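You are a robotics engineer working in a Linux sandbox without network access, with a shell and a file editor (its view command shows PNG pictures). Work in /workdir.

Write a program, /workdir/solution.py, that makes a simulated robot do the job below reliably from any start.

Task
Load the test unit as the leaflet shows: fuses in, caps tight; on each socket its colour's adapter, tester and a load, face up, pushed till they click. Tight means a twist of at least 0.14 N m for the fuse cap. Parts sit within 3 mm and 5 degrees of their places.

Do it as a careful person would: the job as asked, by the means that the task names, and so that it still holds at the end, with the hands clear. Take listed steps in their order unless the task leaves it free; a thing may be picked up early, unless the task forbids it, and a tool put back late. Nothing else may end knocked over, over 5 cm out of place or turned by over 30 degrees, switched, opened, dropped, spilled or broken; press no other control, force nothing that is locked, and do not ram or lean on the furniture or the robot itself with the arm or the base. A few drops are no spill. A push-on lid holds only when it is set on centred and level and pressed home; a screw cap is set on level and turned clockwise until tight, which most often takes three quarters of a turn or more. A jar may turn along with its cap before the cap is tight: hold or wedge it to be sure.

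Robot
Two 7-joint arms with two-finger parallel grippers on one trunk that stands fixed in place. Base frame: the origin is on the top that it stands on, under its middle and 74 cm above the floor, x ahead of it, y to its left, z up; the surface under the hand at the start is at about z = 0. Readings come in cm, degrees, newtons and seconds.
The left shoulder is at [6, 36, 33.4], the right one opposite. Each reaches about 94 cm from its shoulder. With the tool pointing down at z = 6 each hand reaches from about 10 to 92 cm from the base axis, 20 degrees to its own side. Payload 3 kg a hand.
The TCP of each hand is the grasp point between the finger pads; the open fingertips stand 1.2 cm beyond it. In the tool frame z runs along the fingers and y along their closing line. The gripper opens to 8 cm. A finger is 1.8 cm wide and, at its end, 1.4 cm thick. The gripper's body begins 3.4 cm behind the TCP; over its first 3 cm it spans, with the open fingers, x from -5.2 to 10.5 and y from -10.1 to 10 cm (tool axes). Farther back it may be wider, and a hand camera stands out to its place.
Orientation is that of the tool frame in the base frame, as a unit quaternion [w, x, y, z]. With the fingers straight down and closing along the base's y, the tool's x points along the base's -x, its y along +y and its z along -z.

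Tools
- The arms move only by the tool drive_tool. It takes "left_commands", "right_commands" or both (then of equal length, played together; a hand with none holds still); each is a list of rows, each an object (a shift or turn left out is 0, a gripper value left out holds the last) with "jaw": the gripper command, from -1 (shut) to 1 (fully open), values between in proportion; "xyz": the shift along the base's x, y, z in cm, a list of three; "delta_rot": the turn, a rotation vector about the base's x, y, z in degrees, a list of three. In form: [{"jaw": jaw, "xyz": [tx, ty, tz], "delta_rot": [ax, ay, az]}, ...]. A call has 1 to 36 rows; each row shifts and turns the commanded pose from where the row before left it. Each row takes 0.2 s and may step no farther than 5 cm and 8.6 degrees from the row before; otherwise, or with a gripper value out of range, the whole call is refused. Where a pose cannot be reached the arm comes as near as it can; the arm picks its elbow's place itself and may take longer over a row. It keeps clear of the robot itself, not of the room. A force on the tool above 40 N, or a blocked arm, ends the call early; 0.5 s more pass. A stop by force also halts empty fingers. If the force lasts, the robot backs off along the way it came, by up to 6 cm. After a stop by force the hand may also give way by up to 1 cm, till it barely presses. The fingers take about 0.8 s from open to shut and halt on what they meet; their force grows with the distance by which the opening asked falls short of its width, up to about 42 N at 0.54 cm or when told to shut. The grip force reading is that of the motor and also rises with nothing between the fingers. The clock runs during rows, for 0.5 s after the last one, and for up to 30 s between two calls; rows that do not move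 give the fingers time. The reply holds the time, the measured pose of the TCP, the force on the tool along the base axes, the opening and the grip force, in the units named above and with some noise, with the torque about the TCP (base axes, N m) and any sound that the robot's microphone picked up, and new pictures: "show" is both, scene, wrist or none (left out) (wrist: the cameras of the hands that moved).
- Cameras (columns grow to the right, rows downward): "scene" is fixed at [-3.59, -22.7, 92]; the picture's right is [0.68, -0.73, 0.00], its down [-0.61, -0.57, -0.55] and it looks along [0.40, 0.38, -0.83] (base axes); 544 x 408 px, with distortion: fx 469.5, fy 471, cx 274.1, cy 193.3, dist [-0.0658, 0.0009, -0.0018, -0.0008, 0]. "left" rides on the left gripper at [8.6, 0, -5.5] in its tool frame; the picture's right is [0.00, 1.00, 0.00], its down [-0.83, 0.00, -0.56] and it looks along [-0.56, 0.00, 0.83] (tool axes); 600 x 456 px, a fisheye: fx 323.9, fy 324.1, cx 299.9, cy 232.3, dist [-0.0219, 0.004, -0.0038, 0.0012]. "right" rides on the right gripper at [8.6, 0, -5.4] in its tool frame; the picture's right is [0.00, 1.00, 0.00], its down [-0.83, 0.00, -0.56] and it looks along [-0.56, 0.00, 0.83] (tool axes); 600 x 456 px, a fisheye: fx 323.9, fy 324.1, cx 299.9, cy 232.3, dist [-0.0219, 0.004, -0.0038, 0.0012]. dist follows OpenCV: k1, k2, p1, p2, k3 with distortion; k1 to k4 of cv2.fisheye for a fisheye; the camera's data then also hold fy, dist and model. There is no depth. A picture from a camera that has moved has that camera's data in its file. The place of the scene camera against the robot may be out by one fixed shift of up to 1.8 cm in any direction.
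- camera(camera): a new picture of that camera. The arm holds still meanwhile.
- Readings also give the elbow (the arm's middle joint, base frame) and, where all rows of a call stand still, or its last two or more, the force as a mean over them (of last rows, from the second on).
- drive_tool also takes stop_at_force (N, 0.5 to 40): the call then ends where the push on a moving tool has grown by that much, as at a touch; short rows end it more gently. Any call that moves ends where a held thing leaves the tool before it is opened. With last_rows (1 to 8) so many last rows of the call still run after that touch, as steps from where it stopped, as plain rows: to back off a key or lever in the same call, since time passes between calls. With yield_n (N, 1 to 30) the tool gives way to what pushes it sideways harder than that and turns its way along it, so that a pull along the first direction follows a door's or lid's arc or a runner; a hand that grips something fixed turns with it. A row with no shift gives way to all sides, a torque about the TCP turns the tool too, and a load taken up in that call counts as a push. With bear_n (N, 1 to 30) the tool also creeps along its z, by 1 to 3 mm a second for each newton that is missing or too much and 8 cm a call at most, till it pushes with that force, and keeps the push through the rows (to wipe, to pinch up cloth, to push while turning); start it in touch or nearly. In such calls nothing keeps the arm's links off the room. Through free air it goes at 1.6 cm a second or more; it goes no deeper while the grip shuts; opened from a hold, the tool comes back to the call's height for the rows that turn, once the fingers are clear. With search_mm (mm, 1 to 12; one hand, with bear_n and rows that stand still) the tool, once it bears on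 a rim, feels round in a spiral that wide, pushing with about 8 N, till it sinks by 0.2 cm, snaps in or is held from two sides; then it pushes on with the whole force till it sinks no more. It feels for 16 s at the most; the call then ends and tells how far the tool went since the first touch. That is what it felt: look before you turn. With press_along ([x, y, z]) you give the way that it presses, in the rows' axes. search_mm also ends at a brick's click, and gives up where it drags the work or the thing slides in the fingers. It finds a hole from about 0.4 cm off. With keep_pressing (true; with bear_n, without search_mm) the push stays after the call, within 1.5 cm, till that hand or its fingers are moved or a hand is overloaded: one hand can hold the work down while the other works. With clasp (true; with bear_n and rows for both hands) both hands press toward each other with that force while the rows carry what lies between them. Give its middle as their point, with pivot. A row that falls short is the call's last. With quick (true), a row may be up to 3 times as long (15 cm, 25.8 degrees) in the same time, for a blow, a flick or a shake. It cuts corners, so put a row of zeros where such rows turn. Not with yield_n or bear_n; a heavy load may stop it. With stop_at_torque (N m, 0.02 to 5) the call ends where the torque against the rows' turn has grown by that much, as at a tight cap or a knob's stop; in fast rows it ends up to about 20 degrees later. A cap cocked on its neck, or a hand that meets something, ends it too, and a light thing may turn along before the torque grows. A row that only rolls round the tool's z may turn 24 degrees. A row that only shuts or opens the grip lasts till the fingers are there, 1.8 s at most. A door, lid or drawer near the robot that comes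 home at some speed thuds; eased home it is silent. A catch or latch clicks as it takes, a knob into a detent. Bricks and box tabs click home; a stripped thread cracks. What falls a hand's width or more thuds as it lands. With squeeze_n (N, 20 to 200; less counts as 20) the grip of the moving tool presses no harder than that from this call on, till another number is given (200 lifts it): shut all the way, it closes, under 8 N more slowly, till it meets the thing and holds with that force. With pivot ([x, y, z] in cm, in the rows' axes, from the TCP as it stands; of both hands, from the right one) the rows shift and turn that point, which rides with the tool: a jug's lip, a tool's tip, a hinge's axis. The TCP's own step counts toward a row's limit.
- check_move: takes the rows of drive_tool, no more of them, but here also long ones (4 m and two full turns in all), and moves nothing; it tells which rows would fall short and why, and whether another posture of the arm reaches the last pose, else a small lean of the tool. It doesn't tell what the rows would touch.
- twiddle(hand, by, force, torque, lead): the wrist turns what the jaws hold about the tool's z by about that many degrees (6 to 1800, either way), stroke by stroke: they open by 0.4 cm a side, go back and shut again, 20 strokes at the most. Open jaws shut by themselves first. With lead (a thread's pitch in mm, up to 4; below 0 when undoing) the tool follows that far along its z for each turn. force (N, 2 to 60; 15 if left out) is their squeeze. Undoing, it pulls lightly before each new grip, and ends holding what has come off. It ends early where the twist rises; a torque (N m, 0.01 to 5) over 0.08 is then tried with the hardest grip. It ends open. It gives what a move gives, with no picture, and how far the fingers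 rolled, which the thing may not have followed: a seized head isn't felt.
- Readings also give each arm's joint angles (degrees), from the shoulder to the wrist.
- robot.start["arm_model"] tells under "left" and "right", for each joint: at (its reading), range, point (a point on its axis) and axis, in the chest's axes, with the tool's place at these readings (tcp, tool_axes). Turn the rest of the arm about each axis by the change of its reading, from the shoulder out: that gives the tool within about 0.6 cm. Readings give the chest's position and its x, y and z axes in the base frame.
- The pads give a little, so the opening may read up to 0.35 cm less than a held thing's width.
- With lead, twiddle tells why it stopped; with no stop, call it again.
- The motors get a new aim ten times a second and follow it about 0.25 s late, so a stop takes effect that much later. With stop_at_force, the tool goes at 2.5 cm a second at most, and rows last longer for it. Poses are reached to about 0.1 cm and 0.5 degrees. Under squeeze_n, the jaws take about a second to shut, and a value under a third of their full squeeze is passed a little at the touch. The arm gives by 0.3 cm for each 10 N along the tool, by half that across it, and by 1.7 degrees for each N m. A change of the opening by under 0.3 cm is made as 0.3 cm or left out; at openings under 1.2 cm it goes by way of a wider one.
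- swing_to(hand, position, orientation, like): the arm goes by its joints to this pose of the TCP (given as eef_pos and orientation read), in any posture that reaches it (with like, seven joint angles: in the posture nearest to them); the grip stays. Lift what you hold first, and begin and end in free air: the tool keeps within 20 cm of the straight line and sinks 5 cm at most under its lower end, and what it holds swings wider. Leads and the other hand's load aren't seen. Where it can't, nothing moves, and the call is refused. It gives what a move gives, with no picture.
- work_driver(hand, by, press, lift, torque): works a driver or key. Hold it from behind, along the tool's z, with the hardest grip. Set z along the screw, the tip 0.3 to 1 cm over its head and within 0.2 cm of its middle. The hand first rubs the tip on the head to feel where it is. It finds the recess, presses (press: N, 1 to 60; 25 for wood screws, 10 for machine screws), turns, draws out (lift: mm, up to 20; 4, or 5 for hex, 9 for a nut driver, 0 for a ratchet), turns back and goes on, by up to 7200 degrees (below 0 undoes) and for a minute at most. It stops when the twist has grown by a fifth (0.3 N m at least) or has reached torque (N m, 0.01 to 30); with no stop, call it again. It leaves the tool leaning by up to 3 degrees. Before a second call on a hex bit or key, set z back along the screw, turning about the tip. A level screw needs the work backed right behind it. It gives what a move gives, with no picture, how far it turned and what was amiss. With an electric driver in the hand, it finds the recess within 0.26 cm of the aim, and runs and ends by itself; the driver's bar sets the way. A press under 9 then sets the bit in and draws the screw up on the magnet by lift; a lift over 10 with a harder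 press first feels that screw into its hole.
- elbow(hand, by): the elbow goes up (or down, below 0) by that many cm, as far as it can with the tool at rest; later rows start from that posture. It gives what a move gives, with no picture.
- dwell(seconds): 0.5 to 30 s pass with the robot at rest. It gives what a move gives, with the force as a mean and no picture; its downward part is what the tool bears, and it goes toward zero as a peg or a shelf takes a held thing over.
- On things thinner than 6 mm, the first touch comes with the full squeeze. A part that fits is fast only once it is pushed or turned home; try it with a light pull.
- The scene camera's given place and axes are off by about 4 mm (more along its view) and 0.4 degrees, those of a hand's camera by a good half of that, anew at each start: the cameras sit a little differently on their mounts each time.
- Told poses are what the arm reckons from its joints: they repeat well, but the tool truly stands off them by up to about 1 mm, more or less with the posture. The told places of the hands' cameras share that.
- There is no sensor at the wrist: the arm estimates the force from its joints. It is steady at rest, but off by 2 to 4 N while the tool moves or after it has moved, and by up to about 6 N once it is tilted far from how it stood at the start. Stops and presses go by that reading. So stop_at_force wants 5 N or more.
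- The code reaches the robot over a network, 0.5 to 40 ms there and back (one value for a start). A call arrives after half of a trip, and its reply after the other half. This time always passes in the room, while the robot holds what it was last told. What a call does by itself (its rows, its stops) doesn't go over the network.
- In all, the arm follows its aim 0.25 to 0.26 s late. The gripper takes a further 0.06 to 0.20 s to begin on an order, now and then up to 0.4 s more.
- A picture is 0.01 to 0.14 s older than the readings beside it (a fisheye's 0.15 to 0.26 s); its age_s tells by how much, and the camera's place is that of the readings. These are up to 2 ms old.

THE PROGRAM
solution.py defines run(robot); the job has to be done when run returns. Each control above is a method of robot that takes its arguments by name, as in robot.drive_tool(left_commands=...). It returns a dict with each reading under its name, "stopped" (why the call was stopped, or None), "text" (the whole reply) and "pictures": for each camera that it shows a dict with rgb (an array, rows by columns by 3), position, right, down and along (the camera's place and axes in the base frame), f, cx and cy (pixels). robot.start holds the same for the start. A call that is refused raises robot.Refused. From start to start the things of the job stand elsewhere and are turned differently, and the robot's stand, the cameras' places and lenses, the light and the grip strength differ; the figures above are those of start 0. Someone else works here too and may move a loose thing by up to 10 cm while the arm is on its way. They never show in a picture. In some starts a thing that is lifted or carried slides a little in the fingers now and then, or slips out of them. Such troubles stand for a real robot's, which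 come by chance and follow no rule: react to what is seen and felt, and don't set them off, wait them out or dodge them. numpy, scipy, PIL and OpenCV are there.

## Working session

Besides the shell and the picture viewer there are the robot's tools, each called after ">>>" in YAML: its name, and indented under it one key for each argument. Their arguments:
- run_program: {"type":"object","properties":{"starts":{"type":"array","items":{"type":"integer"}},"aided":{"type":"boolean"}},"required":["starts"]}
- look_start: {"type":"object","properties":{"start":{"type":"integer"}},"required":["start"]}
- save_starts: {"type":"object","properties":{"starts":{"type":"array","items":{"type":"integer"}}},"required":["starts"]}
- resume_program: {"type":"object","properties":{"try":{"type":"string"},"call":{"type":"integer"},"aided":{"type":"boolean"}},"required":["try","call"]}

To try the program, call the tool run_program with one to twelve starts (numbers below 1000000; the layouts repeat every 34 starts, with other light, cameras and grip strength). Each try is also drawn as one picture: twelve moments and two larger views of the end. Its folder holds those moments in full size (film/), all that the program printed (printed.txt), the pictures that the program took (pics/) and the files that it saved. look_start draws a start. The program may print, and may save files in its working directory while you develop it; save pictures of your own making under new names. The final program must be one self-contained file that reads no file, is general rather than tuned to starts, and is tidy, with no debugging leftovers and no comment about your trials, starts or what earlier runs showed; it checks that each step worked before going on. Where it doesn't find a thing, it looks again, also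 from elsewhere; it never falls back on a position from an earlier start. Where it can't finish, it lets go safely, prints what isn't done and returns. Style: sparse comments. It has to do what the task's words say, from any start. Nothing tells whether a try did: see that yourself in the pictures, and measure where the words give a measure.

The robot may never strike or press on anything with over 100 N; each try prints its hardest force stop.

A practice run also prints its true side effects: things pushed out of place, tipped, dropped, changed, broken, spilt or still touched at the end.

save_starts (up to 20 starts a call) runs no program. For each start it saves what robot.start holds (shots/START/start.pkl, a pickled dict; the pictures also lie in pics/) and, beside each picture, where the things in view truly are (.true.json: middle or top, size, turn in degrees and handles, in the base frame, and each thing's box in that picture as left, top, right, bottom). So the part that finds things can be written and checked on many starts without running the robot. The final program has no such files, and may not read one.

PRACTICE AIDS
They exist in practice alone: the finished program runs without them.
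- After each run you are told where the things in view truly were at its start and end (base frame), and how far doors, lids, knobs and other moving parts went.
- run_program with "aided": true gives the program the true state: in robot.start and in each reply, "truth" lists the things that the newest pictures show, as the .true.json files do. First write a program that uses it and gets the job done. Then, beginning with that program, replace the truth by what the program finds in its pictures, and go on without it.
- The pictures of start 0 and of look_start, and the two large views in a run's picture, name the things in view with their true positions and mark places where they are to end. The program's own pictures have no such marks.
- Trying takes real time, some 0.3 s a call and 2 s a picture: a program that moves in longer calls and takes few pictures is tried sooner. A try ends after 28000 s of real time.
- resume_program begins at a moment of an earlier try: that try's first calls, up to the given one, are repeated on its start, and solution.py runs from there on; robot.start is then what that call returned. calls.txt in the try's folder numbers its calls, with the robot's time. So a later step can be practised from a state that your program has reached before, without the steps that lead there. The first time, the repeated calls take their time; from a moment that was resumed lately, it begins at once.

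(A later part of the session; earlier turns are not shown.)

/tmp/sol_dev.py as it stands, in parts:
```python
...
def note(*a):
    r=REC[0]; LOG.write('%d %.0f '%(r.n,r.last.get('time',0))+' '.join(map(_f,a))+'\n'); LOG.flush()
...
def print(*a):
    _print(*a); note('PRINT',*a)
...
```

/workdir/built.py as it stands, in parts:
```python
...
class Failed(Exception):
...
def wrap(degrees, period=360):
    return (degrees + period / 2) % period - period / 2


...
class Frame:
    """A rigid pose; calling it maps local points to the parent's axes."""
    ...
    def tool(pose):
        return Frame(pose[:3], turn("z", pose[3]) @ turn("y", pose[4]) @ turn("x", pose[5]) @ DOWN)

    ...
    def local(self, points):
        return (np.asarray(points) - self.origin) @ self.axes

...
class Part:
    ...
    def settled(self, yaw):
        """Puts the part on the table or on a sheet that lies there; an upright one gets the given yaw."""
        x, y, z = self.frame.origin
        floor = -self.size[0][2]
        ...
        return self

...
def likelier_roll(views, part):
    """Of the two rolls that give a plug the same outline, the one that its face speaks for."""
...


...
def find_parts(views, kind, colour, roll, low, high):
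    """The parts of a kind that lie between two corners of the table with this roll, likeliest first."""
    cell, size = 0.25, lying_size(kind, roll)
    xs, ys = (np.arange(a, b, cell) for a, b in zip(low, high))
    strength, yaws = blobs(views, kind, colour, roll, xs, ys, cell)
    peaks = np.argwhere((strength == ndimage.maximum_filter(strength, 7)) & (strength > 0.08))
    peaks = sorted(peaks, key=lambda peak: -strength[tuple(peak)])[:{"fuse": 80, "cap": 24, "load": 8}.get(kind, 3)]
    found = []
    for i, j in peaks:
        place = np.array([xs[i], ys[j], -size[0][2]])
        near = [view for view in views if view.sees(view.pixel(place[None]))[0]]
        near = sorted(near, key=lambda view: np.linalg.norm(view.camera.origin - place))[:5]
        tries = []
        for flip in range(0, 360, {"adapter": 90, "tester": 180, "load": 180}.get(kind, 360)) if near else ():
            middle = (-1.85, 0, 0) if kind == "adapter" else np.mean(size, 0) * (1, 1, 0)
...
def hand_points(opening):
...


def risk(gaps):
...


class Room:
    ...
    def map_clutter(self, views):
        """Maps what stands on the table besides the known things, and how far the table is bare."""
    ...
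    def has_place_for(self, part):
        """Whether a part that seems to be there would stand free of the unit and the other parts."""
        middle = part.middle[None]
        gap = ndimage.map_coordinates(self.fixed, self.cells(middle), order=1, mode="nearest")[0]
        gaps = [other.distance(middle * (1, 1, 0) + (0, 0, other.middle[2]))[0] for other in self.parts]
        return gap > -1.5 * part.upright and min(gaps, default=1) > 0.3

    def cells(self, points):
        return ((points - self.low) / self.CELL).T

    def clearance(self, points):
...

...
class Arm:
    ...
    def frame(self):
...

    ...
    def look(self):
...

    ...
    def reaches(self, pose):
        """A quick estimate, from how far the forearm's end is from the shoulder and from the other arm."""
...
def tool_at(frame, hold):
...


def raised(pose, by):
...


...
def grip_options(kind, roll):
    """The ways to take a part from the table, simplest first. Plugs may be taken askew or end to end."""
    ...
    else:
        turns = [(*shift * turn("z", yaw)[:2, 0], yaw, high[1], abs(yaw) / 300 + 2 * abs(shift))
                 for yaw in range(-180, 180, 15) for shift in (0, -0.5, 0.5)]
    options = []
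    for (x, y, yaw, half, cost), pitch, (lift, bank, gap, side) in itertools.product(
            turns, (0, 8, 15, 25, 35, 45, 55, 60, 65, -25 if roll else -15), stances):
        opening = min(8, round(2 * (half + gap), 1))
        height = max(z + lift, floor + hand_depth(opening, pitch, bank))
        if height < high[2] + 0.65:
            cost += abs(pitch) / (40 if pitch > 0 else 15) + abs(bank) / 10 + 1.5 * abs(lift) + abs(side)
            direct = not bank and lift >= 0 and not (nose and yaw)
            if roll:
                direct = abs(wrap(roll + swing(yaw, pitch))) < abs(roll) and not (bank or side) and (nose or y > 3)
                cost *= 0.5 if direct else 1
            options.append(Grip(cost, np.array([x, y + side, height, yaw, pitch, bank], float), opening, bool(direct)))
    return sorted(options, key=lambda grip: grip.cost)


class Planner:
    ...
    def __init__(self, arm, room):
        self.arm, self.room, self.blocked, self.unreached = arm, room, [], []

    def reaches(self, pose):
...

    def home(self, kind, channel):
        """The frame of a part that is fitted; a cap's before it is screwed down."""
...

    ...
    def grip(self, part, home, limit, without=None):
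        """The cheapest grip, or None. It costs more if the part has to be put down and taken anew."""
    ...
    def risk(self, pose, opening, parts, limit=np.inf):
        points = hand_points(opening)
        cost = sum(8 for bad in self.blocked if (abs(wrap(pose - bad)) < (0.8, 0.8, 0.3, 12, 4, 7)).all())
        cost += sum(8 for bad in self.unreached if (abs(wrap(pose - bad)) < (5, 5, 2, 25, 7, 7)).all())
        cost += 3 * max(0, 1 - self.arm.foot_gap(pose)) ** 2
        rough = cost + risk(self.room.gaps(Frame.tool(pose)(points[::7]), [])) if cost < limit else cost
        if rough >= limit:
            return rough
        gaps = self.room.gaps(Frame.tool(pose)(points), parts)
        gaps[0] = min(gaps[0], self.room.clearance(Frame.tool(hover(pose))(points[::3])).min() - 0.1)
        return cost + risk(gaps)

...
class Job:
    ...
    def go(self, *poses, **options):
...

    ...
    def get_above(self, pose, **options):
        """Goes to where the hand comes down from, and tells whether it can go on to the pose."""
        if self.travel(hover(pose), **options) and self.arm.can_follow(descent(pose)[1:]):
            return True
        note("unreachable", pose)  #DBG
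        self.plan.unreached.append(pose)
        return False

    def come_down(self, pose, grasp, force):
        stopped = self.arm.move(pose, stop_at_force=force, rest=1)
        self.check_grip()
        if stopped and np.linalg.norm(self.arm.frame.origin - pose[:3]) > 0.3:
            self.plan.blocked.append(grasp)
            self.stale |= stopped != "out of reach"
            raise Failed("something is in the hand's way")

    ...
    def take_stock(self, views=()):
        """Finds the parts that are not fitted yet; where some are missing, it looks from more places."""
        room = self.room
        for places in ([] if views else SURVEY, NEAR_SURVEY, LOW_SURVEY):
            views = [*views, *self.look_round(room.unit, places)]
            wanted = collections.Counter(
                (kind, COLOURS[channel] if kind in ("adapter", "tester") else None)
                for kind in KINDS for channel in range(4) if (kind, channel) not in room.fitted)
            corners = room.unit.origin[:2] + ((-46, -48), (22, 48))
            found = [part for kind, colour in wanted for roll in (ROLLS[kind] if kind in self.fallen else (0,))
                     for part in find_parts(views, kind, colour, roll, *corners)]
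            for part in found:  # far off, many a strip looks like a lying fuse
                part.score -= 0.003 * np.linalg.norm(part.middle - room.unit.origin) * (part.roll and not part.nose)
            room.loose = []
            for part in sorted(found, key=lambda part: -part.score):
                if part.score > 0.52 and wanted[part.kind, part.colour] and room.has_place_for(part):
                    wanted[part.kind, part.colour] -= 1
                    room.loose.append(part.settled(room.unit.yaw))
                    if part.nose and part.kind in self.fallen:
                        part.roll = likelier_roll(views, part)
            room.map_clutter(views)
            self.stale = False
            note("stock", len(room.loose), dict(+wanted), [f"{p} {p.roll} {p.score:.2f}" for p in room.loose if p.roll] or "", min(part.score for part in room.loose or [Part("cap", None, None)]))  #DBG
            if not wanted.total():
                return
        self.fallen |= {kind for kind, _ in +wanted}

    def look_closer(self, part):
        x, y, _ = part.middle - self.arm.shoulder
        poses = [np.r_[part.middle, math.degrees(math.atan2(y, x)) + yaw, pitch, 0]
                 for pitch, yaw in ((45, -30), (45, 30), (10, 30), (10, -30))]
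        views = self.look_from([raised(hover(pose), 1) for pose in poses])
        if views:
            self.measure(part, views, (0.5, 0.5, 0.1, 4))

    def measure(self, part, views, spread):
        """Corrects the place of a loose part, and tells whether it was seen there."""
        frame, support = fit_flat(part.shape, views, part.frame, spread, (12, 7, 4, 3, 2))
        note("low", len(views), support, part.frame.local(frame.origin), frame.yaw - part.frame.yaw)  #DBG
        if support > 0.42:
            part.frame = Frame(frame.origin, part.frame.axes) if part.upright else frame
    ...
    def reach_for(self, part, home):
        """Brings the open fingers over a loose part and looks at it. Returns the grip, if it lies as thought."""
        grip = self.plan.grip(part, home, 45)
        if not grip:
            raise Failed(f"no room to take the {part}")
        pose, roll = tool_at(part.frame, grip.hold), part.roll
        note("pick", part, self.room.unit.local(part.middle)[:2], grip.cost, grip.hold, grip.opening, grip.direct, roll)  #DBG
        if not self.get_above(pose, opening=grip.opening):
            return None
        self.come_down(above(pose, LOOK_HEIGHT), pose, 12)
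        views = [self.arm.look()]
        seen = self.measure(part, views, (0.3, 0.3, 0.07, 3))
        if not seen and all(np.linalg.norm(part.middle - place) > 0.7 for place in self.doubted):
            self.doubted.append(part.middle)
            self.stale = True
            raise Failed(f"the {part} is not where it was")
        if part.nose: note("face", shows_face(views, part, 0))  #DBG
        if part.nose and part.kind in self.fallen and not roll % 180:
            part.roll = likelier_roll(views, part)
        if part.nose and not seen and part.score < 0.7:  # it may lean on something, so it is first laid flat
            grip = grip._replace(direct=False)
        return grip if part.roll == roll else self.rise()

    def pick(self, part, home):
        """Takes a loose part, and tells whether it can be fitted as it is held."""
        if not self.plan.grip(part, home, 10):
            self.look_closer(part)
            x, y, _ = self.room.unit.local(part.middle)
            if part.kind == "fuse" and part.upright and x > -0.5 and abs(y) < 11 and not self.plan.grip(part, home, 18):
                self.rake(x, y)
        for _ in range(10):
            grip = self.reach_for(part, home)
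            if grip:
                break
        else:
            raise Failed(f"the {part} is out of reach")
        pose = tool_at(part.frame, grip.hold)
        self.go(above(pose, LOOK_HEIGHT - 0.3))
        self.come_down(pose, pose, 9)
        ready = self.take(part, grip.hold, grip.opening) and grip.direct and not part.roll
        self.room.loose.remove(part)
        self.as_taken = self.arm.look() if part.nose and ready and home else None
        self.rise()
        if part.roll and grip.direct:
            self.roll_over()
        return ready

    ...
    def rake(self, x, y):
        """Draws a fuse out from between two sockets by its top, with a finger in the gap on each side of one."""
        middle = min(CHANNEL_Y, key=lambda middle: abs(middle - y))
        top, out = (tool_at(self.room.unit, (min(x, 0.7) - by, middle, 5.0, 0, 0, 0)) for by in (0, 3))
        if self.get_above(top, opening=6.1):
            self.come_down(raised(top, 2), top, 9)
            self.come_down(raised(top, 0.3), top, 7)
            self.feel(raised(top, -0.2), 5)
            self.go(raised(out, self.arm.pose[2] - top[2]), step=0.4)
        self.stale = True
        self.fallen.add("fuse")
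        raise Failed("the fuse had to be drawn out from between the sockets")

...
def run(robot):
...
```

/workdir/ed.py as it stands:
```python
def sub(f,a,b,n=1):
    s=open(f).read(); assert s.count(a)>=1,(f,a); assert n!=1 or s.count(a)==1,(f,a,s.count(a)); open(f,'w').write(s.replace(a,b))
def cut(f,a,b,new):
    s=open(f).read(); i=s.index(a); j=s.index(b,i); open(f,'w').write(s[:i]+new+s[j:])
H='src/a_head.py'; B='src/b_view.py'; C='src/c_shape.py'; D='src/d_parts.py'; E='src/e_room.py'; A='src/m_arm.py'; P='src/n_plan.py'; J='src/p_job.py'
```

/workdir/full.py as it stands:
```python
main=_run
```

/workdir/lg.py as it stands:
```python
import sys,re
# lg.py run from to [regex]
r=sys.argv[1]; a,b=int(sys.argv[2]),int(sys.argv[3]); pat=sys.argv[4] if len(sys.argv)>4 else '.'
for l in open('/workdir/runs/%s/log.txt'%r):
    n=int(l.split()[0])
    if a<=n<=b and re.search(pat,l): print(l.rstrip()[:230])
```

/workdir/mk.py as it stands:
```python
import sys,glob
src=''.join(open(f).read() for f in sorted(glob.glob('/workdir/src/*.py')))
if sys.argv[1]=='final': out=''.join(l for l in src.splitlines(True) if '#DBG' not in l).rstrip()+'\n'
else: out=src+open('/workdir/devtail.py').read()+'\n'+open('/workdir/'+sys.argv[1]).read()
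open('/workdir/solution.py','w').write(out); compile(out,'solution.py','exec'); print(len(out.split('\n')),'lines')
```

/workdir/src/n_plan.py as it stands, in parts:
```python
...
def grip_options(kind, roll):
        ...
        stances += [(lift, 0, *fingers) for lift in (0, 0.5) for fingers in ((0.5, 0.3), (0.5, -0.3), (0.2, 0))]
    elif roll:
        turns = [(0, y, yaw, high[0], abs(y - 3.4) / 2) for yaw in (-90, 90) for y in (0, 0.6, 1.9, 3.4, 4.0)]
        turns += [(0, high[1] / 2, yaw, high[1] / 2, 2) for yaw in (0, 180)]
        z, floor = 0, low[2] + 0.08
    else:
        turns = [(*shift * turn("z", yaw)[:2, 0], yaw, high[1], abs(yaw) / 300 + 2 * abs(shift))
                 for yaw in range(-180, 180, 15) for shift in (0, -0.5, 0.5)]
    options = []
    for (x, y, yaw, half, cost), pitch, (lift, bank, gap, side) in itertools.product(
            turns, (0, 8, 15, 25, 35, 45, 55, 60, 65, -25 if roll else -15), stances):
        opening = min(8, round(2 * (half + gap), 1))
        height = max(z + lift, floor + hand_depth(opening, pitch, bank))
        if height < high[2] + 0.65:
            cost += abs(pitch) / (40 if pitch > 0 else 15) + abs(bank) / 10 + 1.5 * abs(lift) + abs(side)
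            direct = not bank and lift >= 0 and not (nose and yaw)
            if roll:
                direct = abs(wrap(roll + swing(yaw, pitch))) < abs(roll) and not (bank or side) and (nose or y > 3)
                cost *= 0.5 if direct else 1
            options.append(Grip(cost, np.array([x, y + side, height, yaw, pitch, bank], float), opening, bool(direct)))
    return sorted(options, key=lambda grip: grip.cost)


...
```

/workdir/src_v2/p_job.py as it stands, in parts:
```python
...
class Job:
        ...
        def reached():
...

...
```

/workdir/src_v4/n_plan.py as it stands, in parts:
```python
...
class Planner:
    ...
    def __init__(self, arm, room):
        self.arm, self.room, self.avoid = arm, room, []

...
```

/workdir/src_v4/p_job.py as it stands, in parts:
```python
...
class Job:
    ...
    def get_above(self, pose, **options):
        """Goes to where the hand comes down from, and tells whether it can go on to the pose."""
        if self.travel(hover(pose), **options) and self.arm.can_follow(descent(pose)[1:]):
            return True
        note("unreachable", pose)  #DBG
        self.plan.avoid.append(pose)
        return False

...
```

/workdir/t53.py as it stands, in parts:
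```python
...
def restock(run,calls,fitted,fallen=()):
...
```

View /workdir/v/a.png

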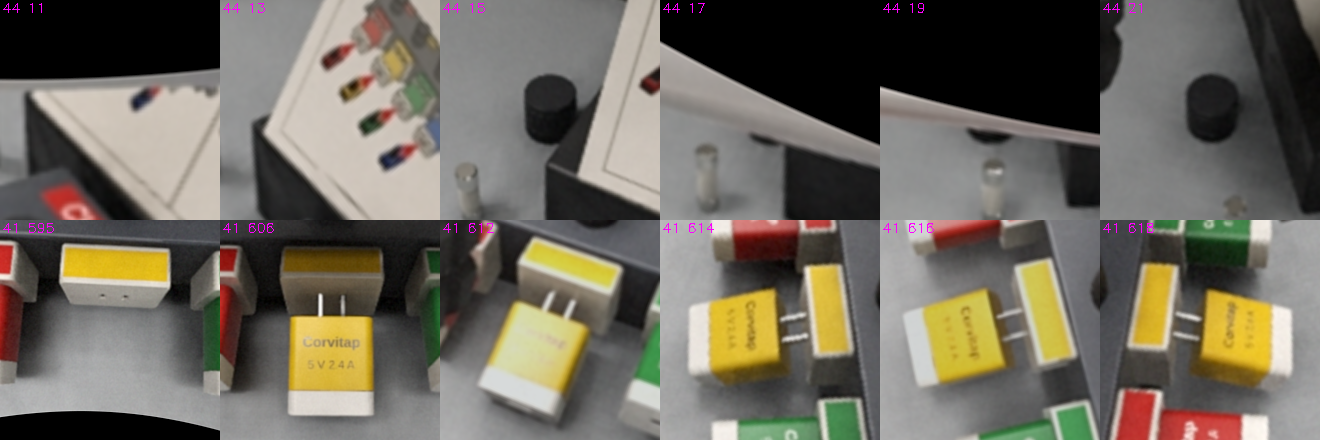

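```bash
cd /workdir; cat > /tmp/e.py <<'E'
import sys; sys.path.insert(0,'/workdir')
from ed import *
sub(P,'self.arm, self.room, self.blocked, self.unreached = arm, room, [], []','self.arm, self.room, self.avoid = arm, room, []')
cut(P,'        cost = sum(8 for bad in self.blocked','        cost += 3 * max(0, 1 -','''        cost = sum(8 / (1 + ((wrap(pose - bad) / (1.5, 1.5, 0.4, 15, 4, 7)) ** 2).sum()) for bad in self.avoid)
''')
sub(J,'self.plan.unreached','self.plan.avoid',2); sub(J,'self.plan.blocked','self.plan.avoid')
sub(P,'''        if height < high[2] + 0.65:
''','''        if height < (1.05 if nose and abs(abs(yaw) - 90) < 20 else high[2] + 0.65):
''')
sub(J,'''            self.go(raised(out, self.arm.pose[2] - top[2]), step=0.4)
''','''            self.go(raised(out, self.arm.pose[2] - top[2]), step=0.4, bear_n=6)
''')
cut(E,'''        return gap > -1.5 * part.upright''','''
    def cells''','''        x, y, _ = self.unit.local(part.middle)
        at_sockets = part.kind == "fuse" and abs(x) < 1.7 and abs(y) < 15
        return (gap > 0 or at_sockets) and min(gaps, default=1) > 0.3
''')
sub(D,'{"fuse": 80, "cap": 24, "load": 8}','{"fuse": 80, "cap": 40, "load": 8}')
cut(J,'''            room.loose = []
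''','''    def look_closer''','''            room.loose = []
            for part in sorted(found, key=self.belief, reverse=True):
                if part.score > 0.52 and wanted[part.kind, part.colour] and room.has_place_for(part):
                    wanted[part.kind, part.colour] -= 1
                    room.loose.append(part.settled(room.unit.yaw))
                    if part.nose and part.kind in self.fallen:
                        part.roll = likelier_roll(views, part)
            room.map_clutter(views)
            self.stale = False
            note("stock", len(room.loose), dict(+wanted), [f"{p} {p.roll} {p.score:.2f}" for p in room.loose if p.roll] or "", [f"{p} {p.score:.2f} {room.unit.local(p.middle).round()[:2]}" for p in sorted(room.loose, key=self.belief)[:1]])  #DBG
            if not wanted.total() and all(self.belief(part) > 0.58 for part in room.loose):
                return
        self.fallen |= {kind for kind, _ in +wanted}

    def doubts(self, part):
        """How often a part that was thought to lie here could not be seen or reached."""
        return sum(np.linalg.norm(part.middle - place) < 0.7 for place in self.doubted)

    def belief(self, part):
        return part.score - 0.1 * self.doubts(part)

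    def doubt(self, part, why):
        self.doubted.append(part.middle)
        self.stale = True
        raise Failed(why)

''')
sub(J,'''        """Finds the parts that are not fitted yet; where some are missing, it looks from more places."""''','''        """Finds the parts that are not fitted yet; where some are missing or unsure, it looks from more places."""''')
sub(J,'''            raise Failed(f"no room to take the {part}")
''','''            self.doubt(part, f"no room to take the {part}")
''')
cut(J,'''        if not seen and all(np.linalg''','''        if part.nose: note("face"''','''        if not seen and not self.doubts(part):
            self.doubt(part, f"the {part} is not where it was")
''')
sub(J,'''            raise Failed(f"the {part} is out of reach")
        pose = tool_at(part.frame, grip.hold)
''','''            self.doubt(part, f"the {part} is out of reach")
        pose = tool_at(part.frame, grip.hold)
''')
E
python3 /tmp/e.py; cat > t59.py <<'E'
from t53 import *
for run in('042_start44','042_start65','042_start58'):
    job=restock(run,(0,21),[]); pl=job.plan; u=job.room.unit
    for p in job.room.loose:
        if (p.kind,run[-2:]) in(('cap','44'),('adapter','65'),('fuse','58')): print(p,u.local(p.middle),'%.2f'%p.score,pl.grip(p,pl.home(p.kind,3),999))
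    if run[-2:]=='58':
        p=min(job.room.loose,key=lambda p:np.linalg.norm(p.middle-(15.3,-29.8,2)))
        for _ in range(5):
            g=pl.grip(p,pl.home('fuse',3),99); print(g); pl.avoid.append(tool_at(p.frame,g.hold))
E
python3 t59.py
```

```text
stock 20 {}  ['cap 0.57 [16. 25.]']
stock 20 {}  ['cap 0.57 [16. 25.]']
stock 20 {}  ['cap 0.57 [16. 25.]']
cap [ -5.88 -10.25   1.49] 1.00 Grip(cost=np.float64(1.23930643029513), hold=array([0. , 0. , 2.4, 0. , 0. , 0. ]), opening=4.3, direct=np.True_)
cap [-16.63   5.93   1.51] 1.00 Grip(cost=np.float64(1.3490078478090997), hold=array([ 0. ,  0. ,  2.4,  0. , 15. ,  0. ]), opening=4.3, direct=np.True_)
cap [-5.16 36.14  1.48] 0.98 Grip(cost=np.float64(1.0973908915560833), hold=array([ 0. ,  0. ,  2.4, 45. ,  0. ,  0. ]), opening=4.3, direct=np.True_)
cap [15.77 25.41  1.5 ] 0.57 Grip(cost=np.float64(5.143602418150357), hold=array([ -0. ,   0.5,   2.4, -90. , -15. ,   0. ]), opening=4.3, direct=np.True_)
stock 20 {}  ['fuse 0.68 [-1. -5.]']
red adapter [-8.92 19.06  1.6 ] 0.89 Grip(cost=np.float64(1.5814927756990584), hold=array([-3.3,  0. ,  0.5,  0. ,  8. ,  0. ]), opening=5.9, direct=np.True_)
green adapter [-7.49 27.04  1.6 ] 0.89 Grip(cost=np.float64(1.5798166058558092), hold=array([-3.3,  0. ,  0.5,  0. ,  0. ,  0. ]), opening=5.9, direct=np.True_)
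blue adapter [-16.9   27.31   1.6 ] 0.81 Grip(cost=np.float64(13.928276546704746), hold=array([-1.9 ,  0.  ,  1.34, 20.  , 15.  , 15.  ]), opening=6.7, direct=False)
yellow adapter [-19.13  20.14   1.6 ] 0.78 Grip(cost=np.float64(9.69283439876789), hold=array([-2.6,  0. ,  0.5,  0. , 25. ,  0. ]), opening=5.2, direct=np.False_)
stock 20 {}  ['green tester 0.68 [-11. -22.]']
fuse [-28.02  25.53   1.9 ] 0.94 Grip(cost=np.float64(0.9287824647796262), hold=array([  0. ,   0. ,   3.4, -15. ,   0. ,   0. ]), opening=2.5, direct=np.True_)
fuse [-29.86  -9.76   1.98] 0.87 Grip(cost=np.float64(14.299649248426926), hold=array([ 0.43,  0.25,  2.88, 30.  , 65.  ,  0.  ]), opening=2.2, direct=False)
fuse [-8.04  7.06  1.9 ] 0.84 Grip(cost=np.float64(0.774139692454436), hold=array([0. , 0. , 3.4, 0. , 0. , 0. ]), opening=2.5, direct=np.True_)
fuse [ 9.21 28.83  1.9 ] 0.74 Grip(cost=np.float64(0.9260616477890228), hold=array([  0. ,   0. ,   3.4, -45. ,   0. ,   0. ]), opening=2.5, direct=np.True_)
Grip(cost=np.float64(14.299649248426926), hold=array([ 0.43,  0.25,  2.88, 30.  , 65.  ,  0.  ]), opening=2.2, direct=False)
Grip(cost=np.float64(16.54123755257502), hold=array([ 0.48,  0.13,  2.3 , 15.  , 60.  ,  0.  ]), opening=2.2, direct=False)
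Grip(cost=np.float64(18.596250057006806), hold=array([ 0.35,  0.35,  2.3 , 45.  , 60.  ,  0.  ]), opening=2.2, direct=False)
Grip(cost=np.float64(24.714294604874638), hold=array([ 0.43,  0.25,  2.3 , 30.  , 60.  ,  0.  ]), opening=2.2, direct=False)
Grip(cost=np.float64(26.829492432084784), hold=array([ 0.43,  0.25,  2.88, 30.  , 65.  ,  0.  ]), opening=2.2, direct=False)
```

```bash
cd /workdir; cat > t61.py <<'E'
from t53 import *
run='042_start65'
job=restock(run,(0,21),[]); pl=job.plan; u=job.room.unit; room=job.room
p=[p for p in room.loose if str(p)=='blue adapter'][0]; room.loose=[q for q in room.loose if q is p or q.kind not in('adapter','fuse','cap')]
print(p.frame.yaw)
R=[]
for g in grip_options('adapter',0):
    pose=tool_at(p.frame,g.hold)
    if not pl.reaches(pose): continue
    c=g.cost+pl.risk(pose,g.opening,room.loose,20)
    if c<14: R.append((c,g,pose))
R.sort(key=lambda r:r[0])
for c,g,pose in R[:10]:
    P=Frame.tool(pose)(hand_points(g.opening)); d=room.clearance(P); print('%.1f'%c,g.hold,g.opening,'gap %.2f'%d.min(),u.local(P[d.argmin()]),hand_points(g.opening)[d.argmin()])
for hold,o in(((-3.3,0,.5,0,0,0),5.2),((-3.3,0,1.5,0,0,0),5.2),((-1.7,0,.5,90,0,0),8),((-1.7,0,.5,-90,35,0),8)):
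    P=Frame.tool(tool_at(p.frame,np.array(hold)))(hand_points(o)); d=room.clearance(P); print(hold,'gap %.2f'%d.min(),u.local(P[d.argmin()]),hand_points(o)[d.argmin()])
A=look(run,[17,19,21,563,572],(-16.9,29,2),11,300); cv2.imwrite('v/a.png',np.hstack(A))
E
python3 t61.py; python3 lg.py 042_start65 590 625
```

```text
stock 20 {}  ['fuse 0.68 [-1. -5.]']
-3.9242208437482335
4.5 [ -1.7  -0.3   0.9 -90.   60.    0. ] 7.6 gap 3.17 [-19.36  14.67   4.9 ] [ -4.16  -2.4  -12.  ]
4.8 [-3.3   0.    1.35 20.   25.   15.  ] 6.7 gap 0.87 [-15.99  34.75   7.07] [-1.6   7.77 -3.4 ]
5.1 [-2.6   0.    1.34 20.   15.   15.  ] 6.7 gap 1.38 [-17.22  30.94   2.42] [-0.9   3.35  1.2 ]
5.3 [ -1.7  -0.3   1.  -90.   60.    0. ] 7.6 gap 3.24 [-18.32  16.68   2.6 ] [-5.2 -1.5 -9. ]
5.3 [-3.3   0.    1.24  0.   25.   15.  ] 5.8 gap 0.78 [-13.57  33.72   6.96] [-1.6   7.77 -3.4 ]
5.4 [-2.6   0.    1.35 20.   25.   15.  ] 6.7 gap 0.78 [-15.17  33.96   6.89] [-1.6   6.99 -3.4 ]
5.4 [-4.1   0.    1.35 20.   25.   15.  ] 6.7 gap 0.83 [-16.66  34.06   6.89] [-1.6   6.99 -3.4 ]
5.7 [ -2.6    0.     1.34 200.   -15.   -15.  ] 6.7 gap 1.38 [-17.22  30.94   2.42] [ 0.9  -3.35  1.2 ]
5.8 [ -1.7   0.    0.5 -75.   45.    0. ] 8 gap 2.50 [-12.46  29.48   1.89] [0.9 4.  1.2]
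5.8 [ -1.7   0.    0.5 -75.   45.    0. ] 8 gap 2.50 [-12.46  29.48   1.89] [0.9 4.  1.2]
(-3.3, 0, 0.5, 0, 0, 0) gap -1.50 [-15.52  35.78   5.5 ] [-1.6   8.55 -3.4 ]
(-3.3, 0, 1.5, 0, 0, 0) gap 0.27 [-18.61  37.55   6.5 ] [ 1.6 10.1 -3.4]
(-1.7, 0, 0.5, 90, 0, 0) gap 1.52 [-14.25  32.34   6.9 ] [-5.2 -1.5 -4.8]
(-1.7, 0, 0.5, -90, 35, 0) gap 3.39 [-12.01  28.4    1.63] [0.9 4.  1.2]
591 827 stock 9 {}  0.60
591 827 pick blue adapter [-15.77 27.27] 8.96 [-1.7 0 1.48 -90 65 0] 8 False 0
595 851 low 1 0.99 [-0.09 -0.23 0.04] 1.77
595 851 face 1.89
598 857 shut 4.96 -1.69 1.51
601 862 put blue adapter [-22.33 -9.25] 29.96
605 868 pick blue adapter [-24.5 -10.5] 0.84 [-3.3 0 0.5 0 0 0] 5.90 True 0
609 875 low 1 0.43 [0.35 0.41 0.09] 0.03
609 875 face 2.18
612 880 shut 4.38 -3.29 0.51
617 884 sight 0.68 [-0.13 -0.07 0.08] -0.02
617 884 hand [0 0] 0.51
621 890 probe blue adapter [0 0] [-0.16 0 -0.01] None
623 893 probe blue adapter [0 0.14] [0.69 -0.02 0.08] None
624 895 at blue adapter [-0.28 -0.01 -0.01] snapTraceback (most recent call last):
  File "/workdir/t61.py", line 17, in <module>
    A=look(run,[17,19,21,563,572],(-16.9,29,2),11,300); cv2.imwrite('v/a.png',np.hstack(A))
  File "/workdir/t52.py", line 4, in look
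    for i,v in views(run,set(calls)).items():
               ~~~~~^^^^^^^^^^^^^^^^
  File "/workdir/t30.py", line 8, in views
    h=k['camera']; p=d['pictures'][h]; p['rgb']=cv2.imdecode(p['rgb'],1); w,x,y,z=last[h+'_orientation']
      ~^^^^^^^^^^
KeyError: 'camera'
```

View /workdir/v/a.png

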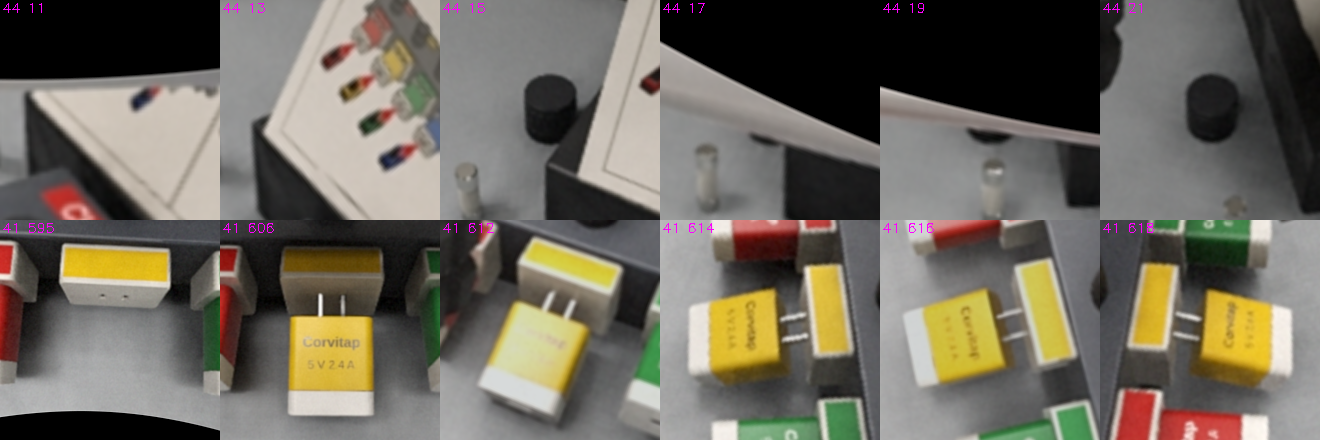

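```bash
cd /workdir; cat > /tmp/e.py <<'E'
import sys; sys.path.insert(0,'/workdir')
from ed import *
sub(P,'''                cost *= 0.5 if direct else 1
''','''                cost *= 0.5 if direct else 1
            elif nose and abs(abs(yaw) - 90) < 20:  # a high finger would slip off the plug's tip
                cost += 4 * (height - z)
''')
sub(P,'''    options = []
    for (x, y, yaw, half, cost), pitch''','''    options = []
    for (x, y, yaw, half, cost), pitch''')
E
python3 /tmp/e.py; sed -n 36,72p src/n_plan.py; sed -i 's/^A=look.*//' t61.py; python3 t61.py
```

```text
@functools.cache
def hand_depth(opening, pitch, bank):
    return -Frame.tool((0, 0, 0, 0, pitch, bank))(hand_points(opening))[:, 2].min()


@functools.cache
def grip_options(kind, roll):
    """The ways to take a part from the table, simplest first. Plugs may be taken askew or end to end."""
    (low, high), (_, nose, (x, _, z)) = lying_size(kind, roll), KINDS[kind]
    middle, length, floor = (low[0] + nose) / 2, nose - low[0], low[2] + 0.2
    stances = [(lift, 0, gap, 0) for lift in (0, 0.5, 1.0) for gap in (0.75, 0.4)]
    stances += [(-1.2, 0, 0.6, 0)] if kind == "fuse" else [(0, bank, 0.7, 0) for bank in (-15, 15)]
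    if nose:
        turns = [(x + shift, 0, yaw, high[1] + abs(wrap(yaw, 180)) / 45, 0.7 * abs(shift) + abs(wrap(yaw, 180)) / 20)
                 for yaw in (0, -20, 20, 160, 180, 200) for shift in (0, -0.8, 0.7, 1.4)]
        turns += [(middle, 0, yaw + skew, length / 2 + abs(skew) / 50, 1.5 + abs(skew) / 15)
                  for yaw in (-90, 90) for skew in (0, -15, 15)]
        stances += [(lift, 0, *fingers) for lift in (0, 0.5) for fingers in ((0.5, 0.3), (0.5, -0.3), (0.2, 0))]
    elif roll:
        turns = [(0, y, yaw, high[0], abs(y - 3.4) / 2) for yaw in (-90, 90) for y in (0, 0.6, 1.9, 3.4, 4.0)]
        turns += [(0, high[1] / 2, yaw, high[1] / 2, 2) for yaw in (0, 180)]
        z, floor = 0, low[2] + 0.08
    else:
        turns = [(*shift * turn("z", yaw)[:2, 0], yaw, high[1], abs(yaw) / 300 + 2 * abs(shift))
                 for yaw in range(-180, 180, 15) for shift in (0, -0.5, 0.5)]
    options = []
    for (x, y, yaw, half, cost), pitch, (lift, bank, gap, side) in itertools.product(
            turns, (0, 8, 15, 25, 35, 45, 55, 60, 65, -25 if roll else -15), stances):
        opening = min(8, round(2 * (half + gap), 1))
        height = max(z + lift, floor + hand_depth(opening, pitch, bank))
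        if height < (1.05 if nose and abs(abs(yaw) - 90) < 20 else high[2] + 0.65):
            cost += abs(pitch) / (40 if pitch > 0 else 15) + abs(bank) / 10 + 1.5 * abs(lift) + abs(side)
            direct = not bank and lift >= 0 and not (nose and yaw)
            if roll:
                direct = abs(wrap(roll + swing(yaw, pitch))) < abs(roll) and not (bank or side) and (nose or y > 3)
                cost *= 0.5 if direct else 1
stock 20 {}  ['fuse 0.68 [-1. -5.]']
-3.9242208437482335
4.8 [-3.3   0.    1.35 20.   25.   15.  ] 6.7 gap 0.87 [-15.99  34.75   7.07] [-1.6   7.77 -3.4 ]
5.1 [-2.6   0.    1.34 20.   15.   15.  ] 6.7 gap 1.38 [-17.22  30.94   2.42] [-0.9   3.35  1.2 ]
5.3 [-3.3   0.    1.24  0.   25.   15.  ] 5.8 gap 0.78 [-13.57  33.72   6.96] [-1.6   7.77 -3.4 ]
5.4 [-2.6   0.    1.35 20.   25.   15.  ] 6.7 gap 0.78 [-15.17  33.96   6.89] [-1.6   6.99 -3.4 ]
5.4 [-4.1   0.    1.35 20.   25.   15.  ] 6.7 gap 0.83 [-16.66  34.06   6.89] [-1.6   6.99 -3.4 ]
5.7 [ -2.6    0.     1.34 200.   -15.   -15.  ] 6.7 gap 1.38 [-17.22  30.94   2.42] [ 0.9  -3.35  1.2 ]
5.8 [ -1.7   0.    0.5 -75.   45.    0. ] 8 gap 2.50 [-12.46  29.48   1.89] [0.9 4.  1.2]
5.8 [ -1.7   0.    0.5 -75.   45.    0. ] 8 gap 2.50 [-12.46  29.48   1.89] [0.9 4.  1.2]
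5.8 [-1.9   0.    1.34 20.   15.   15.  ] 6.7 gap 1.05 [-16.52  30.89   2.42] [-0.9   3.35  1.2 ]
5.9 [-4.1   0.    1.24  0.   25.   15.  ] 5.8 gap 0.78 [-14.37  33.77   6.96] [-1.6   7.77 -3.4 ]
(-3.3, 0, 0.5, 0, 0, 0) gap -1.50 [-15.52  35.78   5.5 ] [-1.6   8.55 -3.4 ]
(-3.3, 0, 1.5, 0, 0, 0) gap 0.27 [-18.61  37.55   6.5 ] [ 1.6 10.1 -3.4]
(-1.7, 0, 0.5, 90, 0, 0) gap 1.52 [-14.25  32.34   6.9 ] [-5.2 -1.5 -4.8]
(-1.7, 0, 0.5, -90, 35, 0) gap 3.39 [-12.01  28.4    1.63] [0.9 4.  1.2]
```

```bash
cd /workdir; python3 mk.py full.py
```

```text
1656 lines
```

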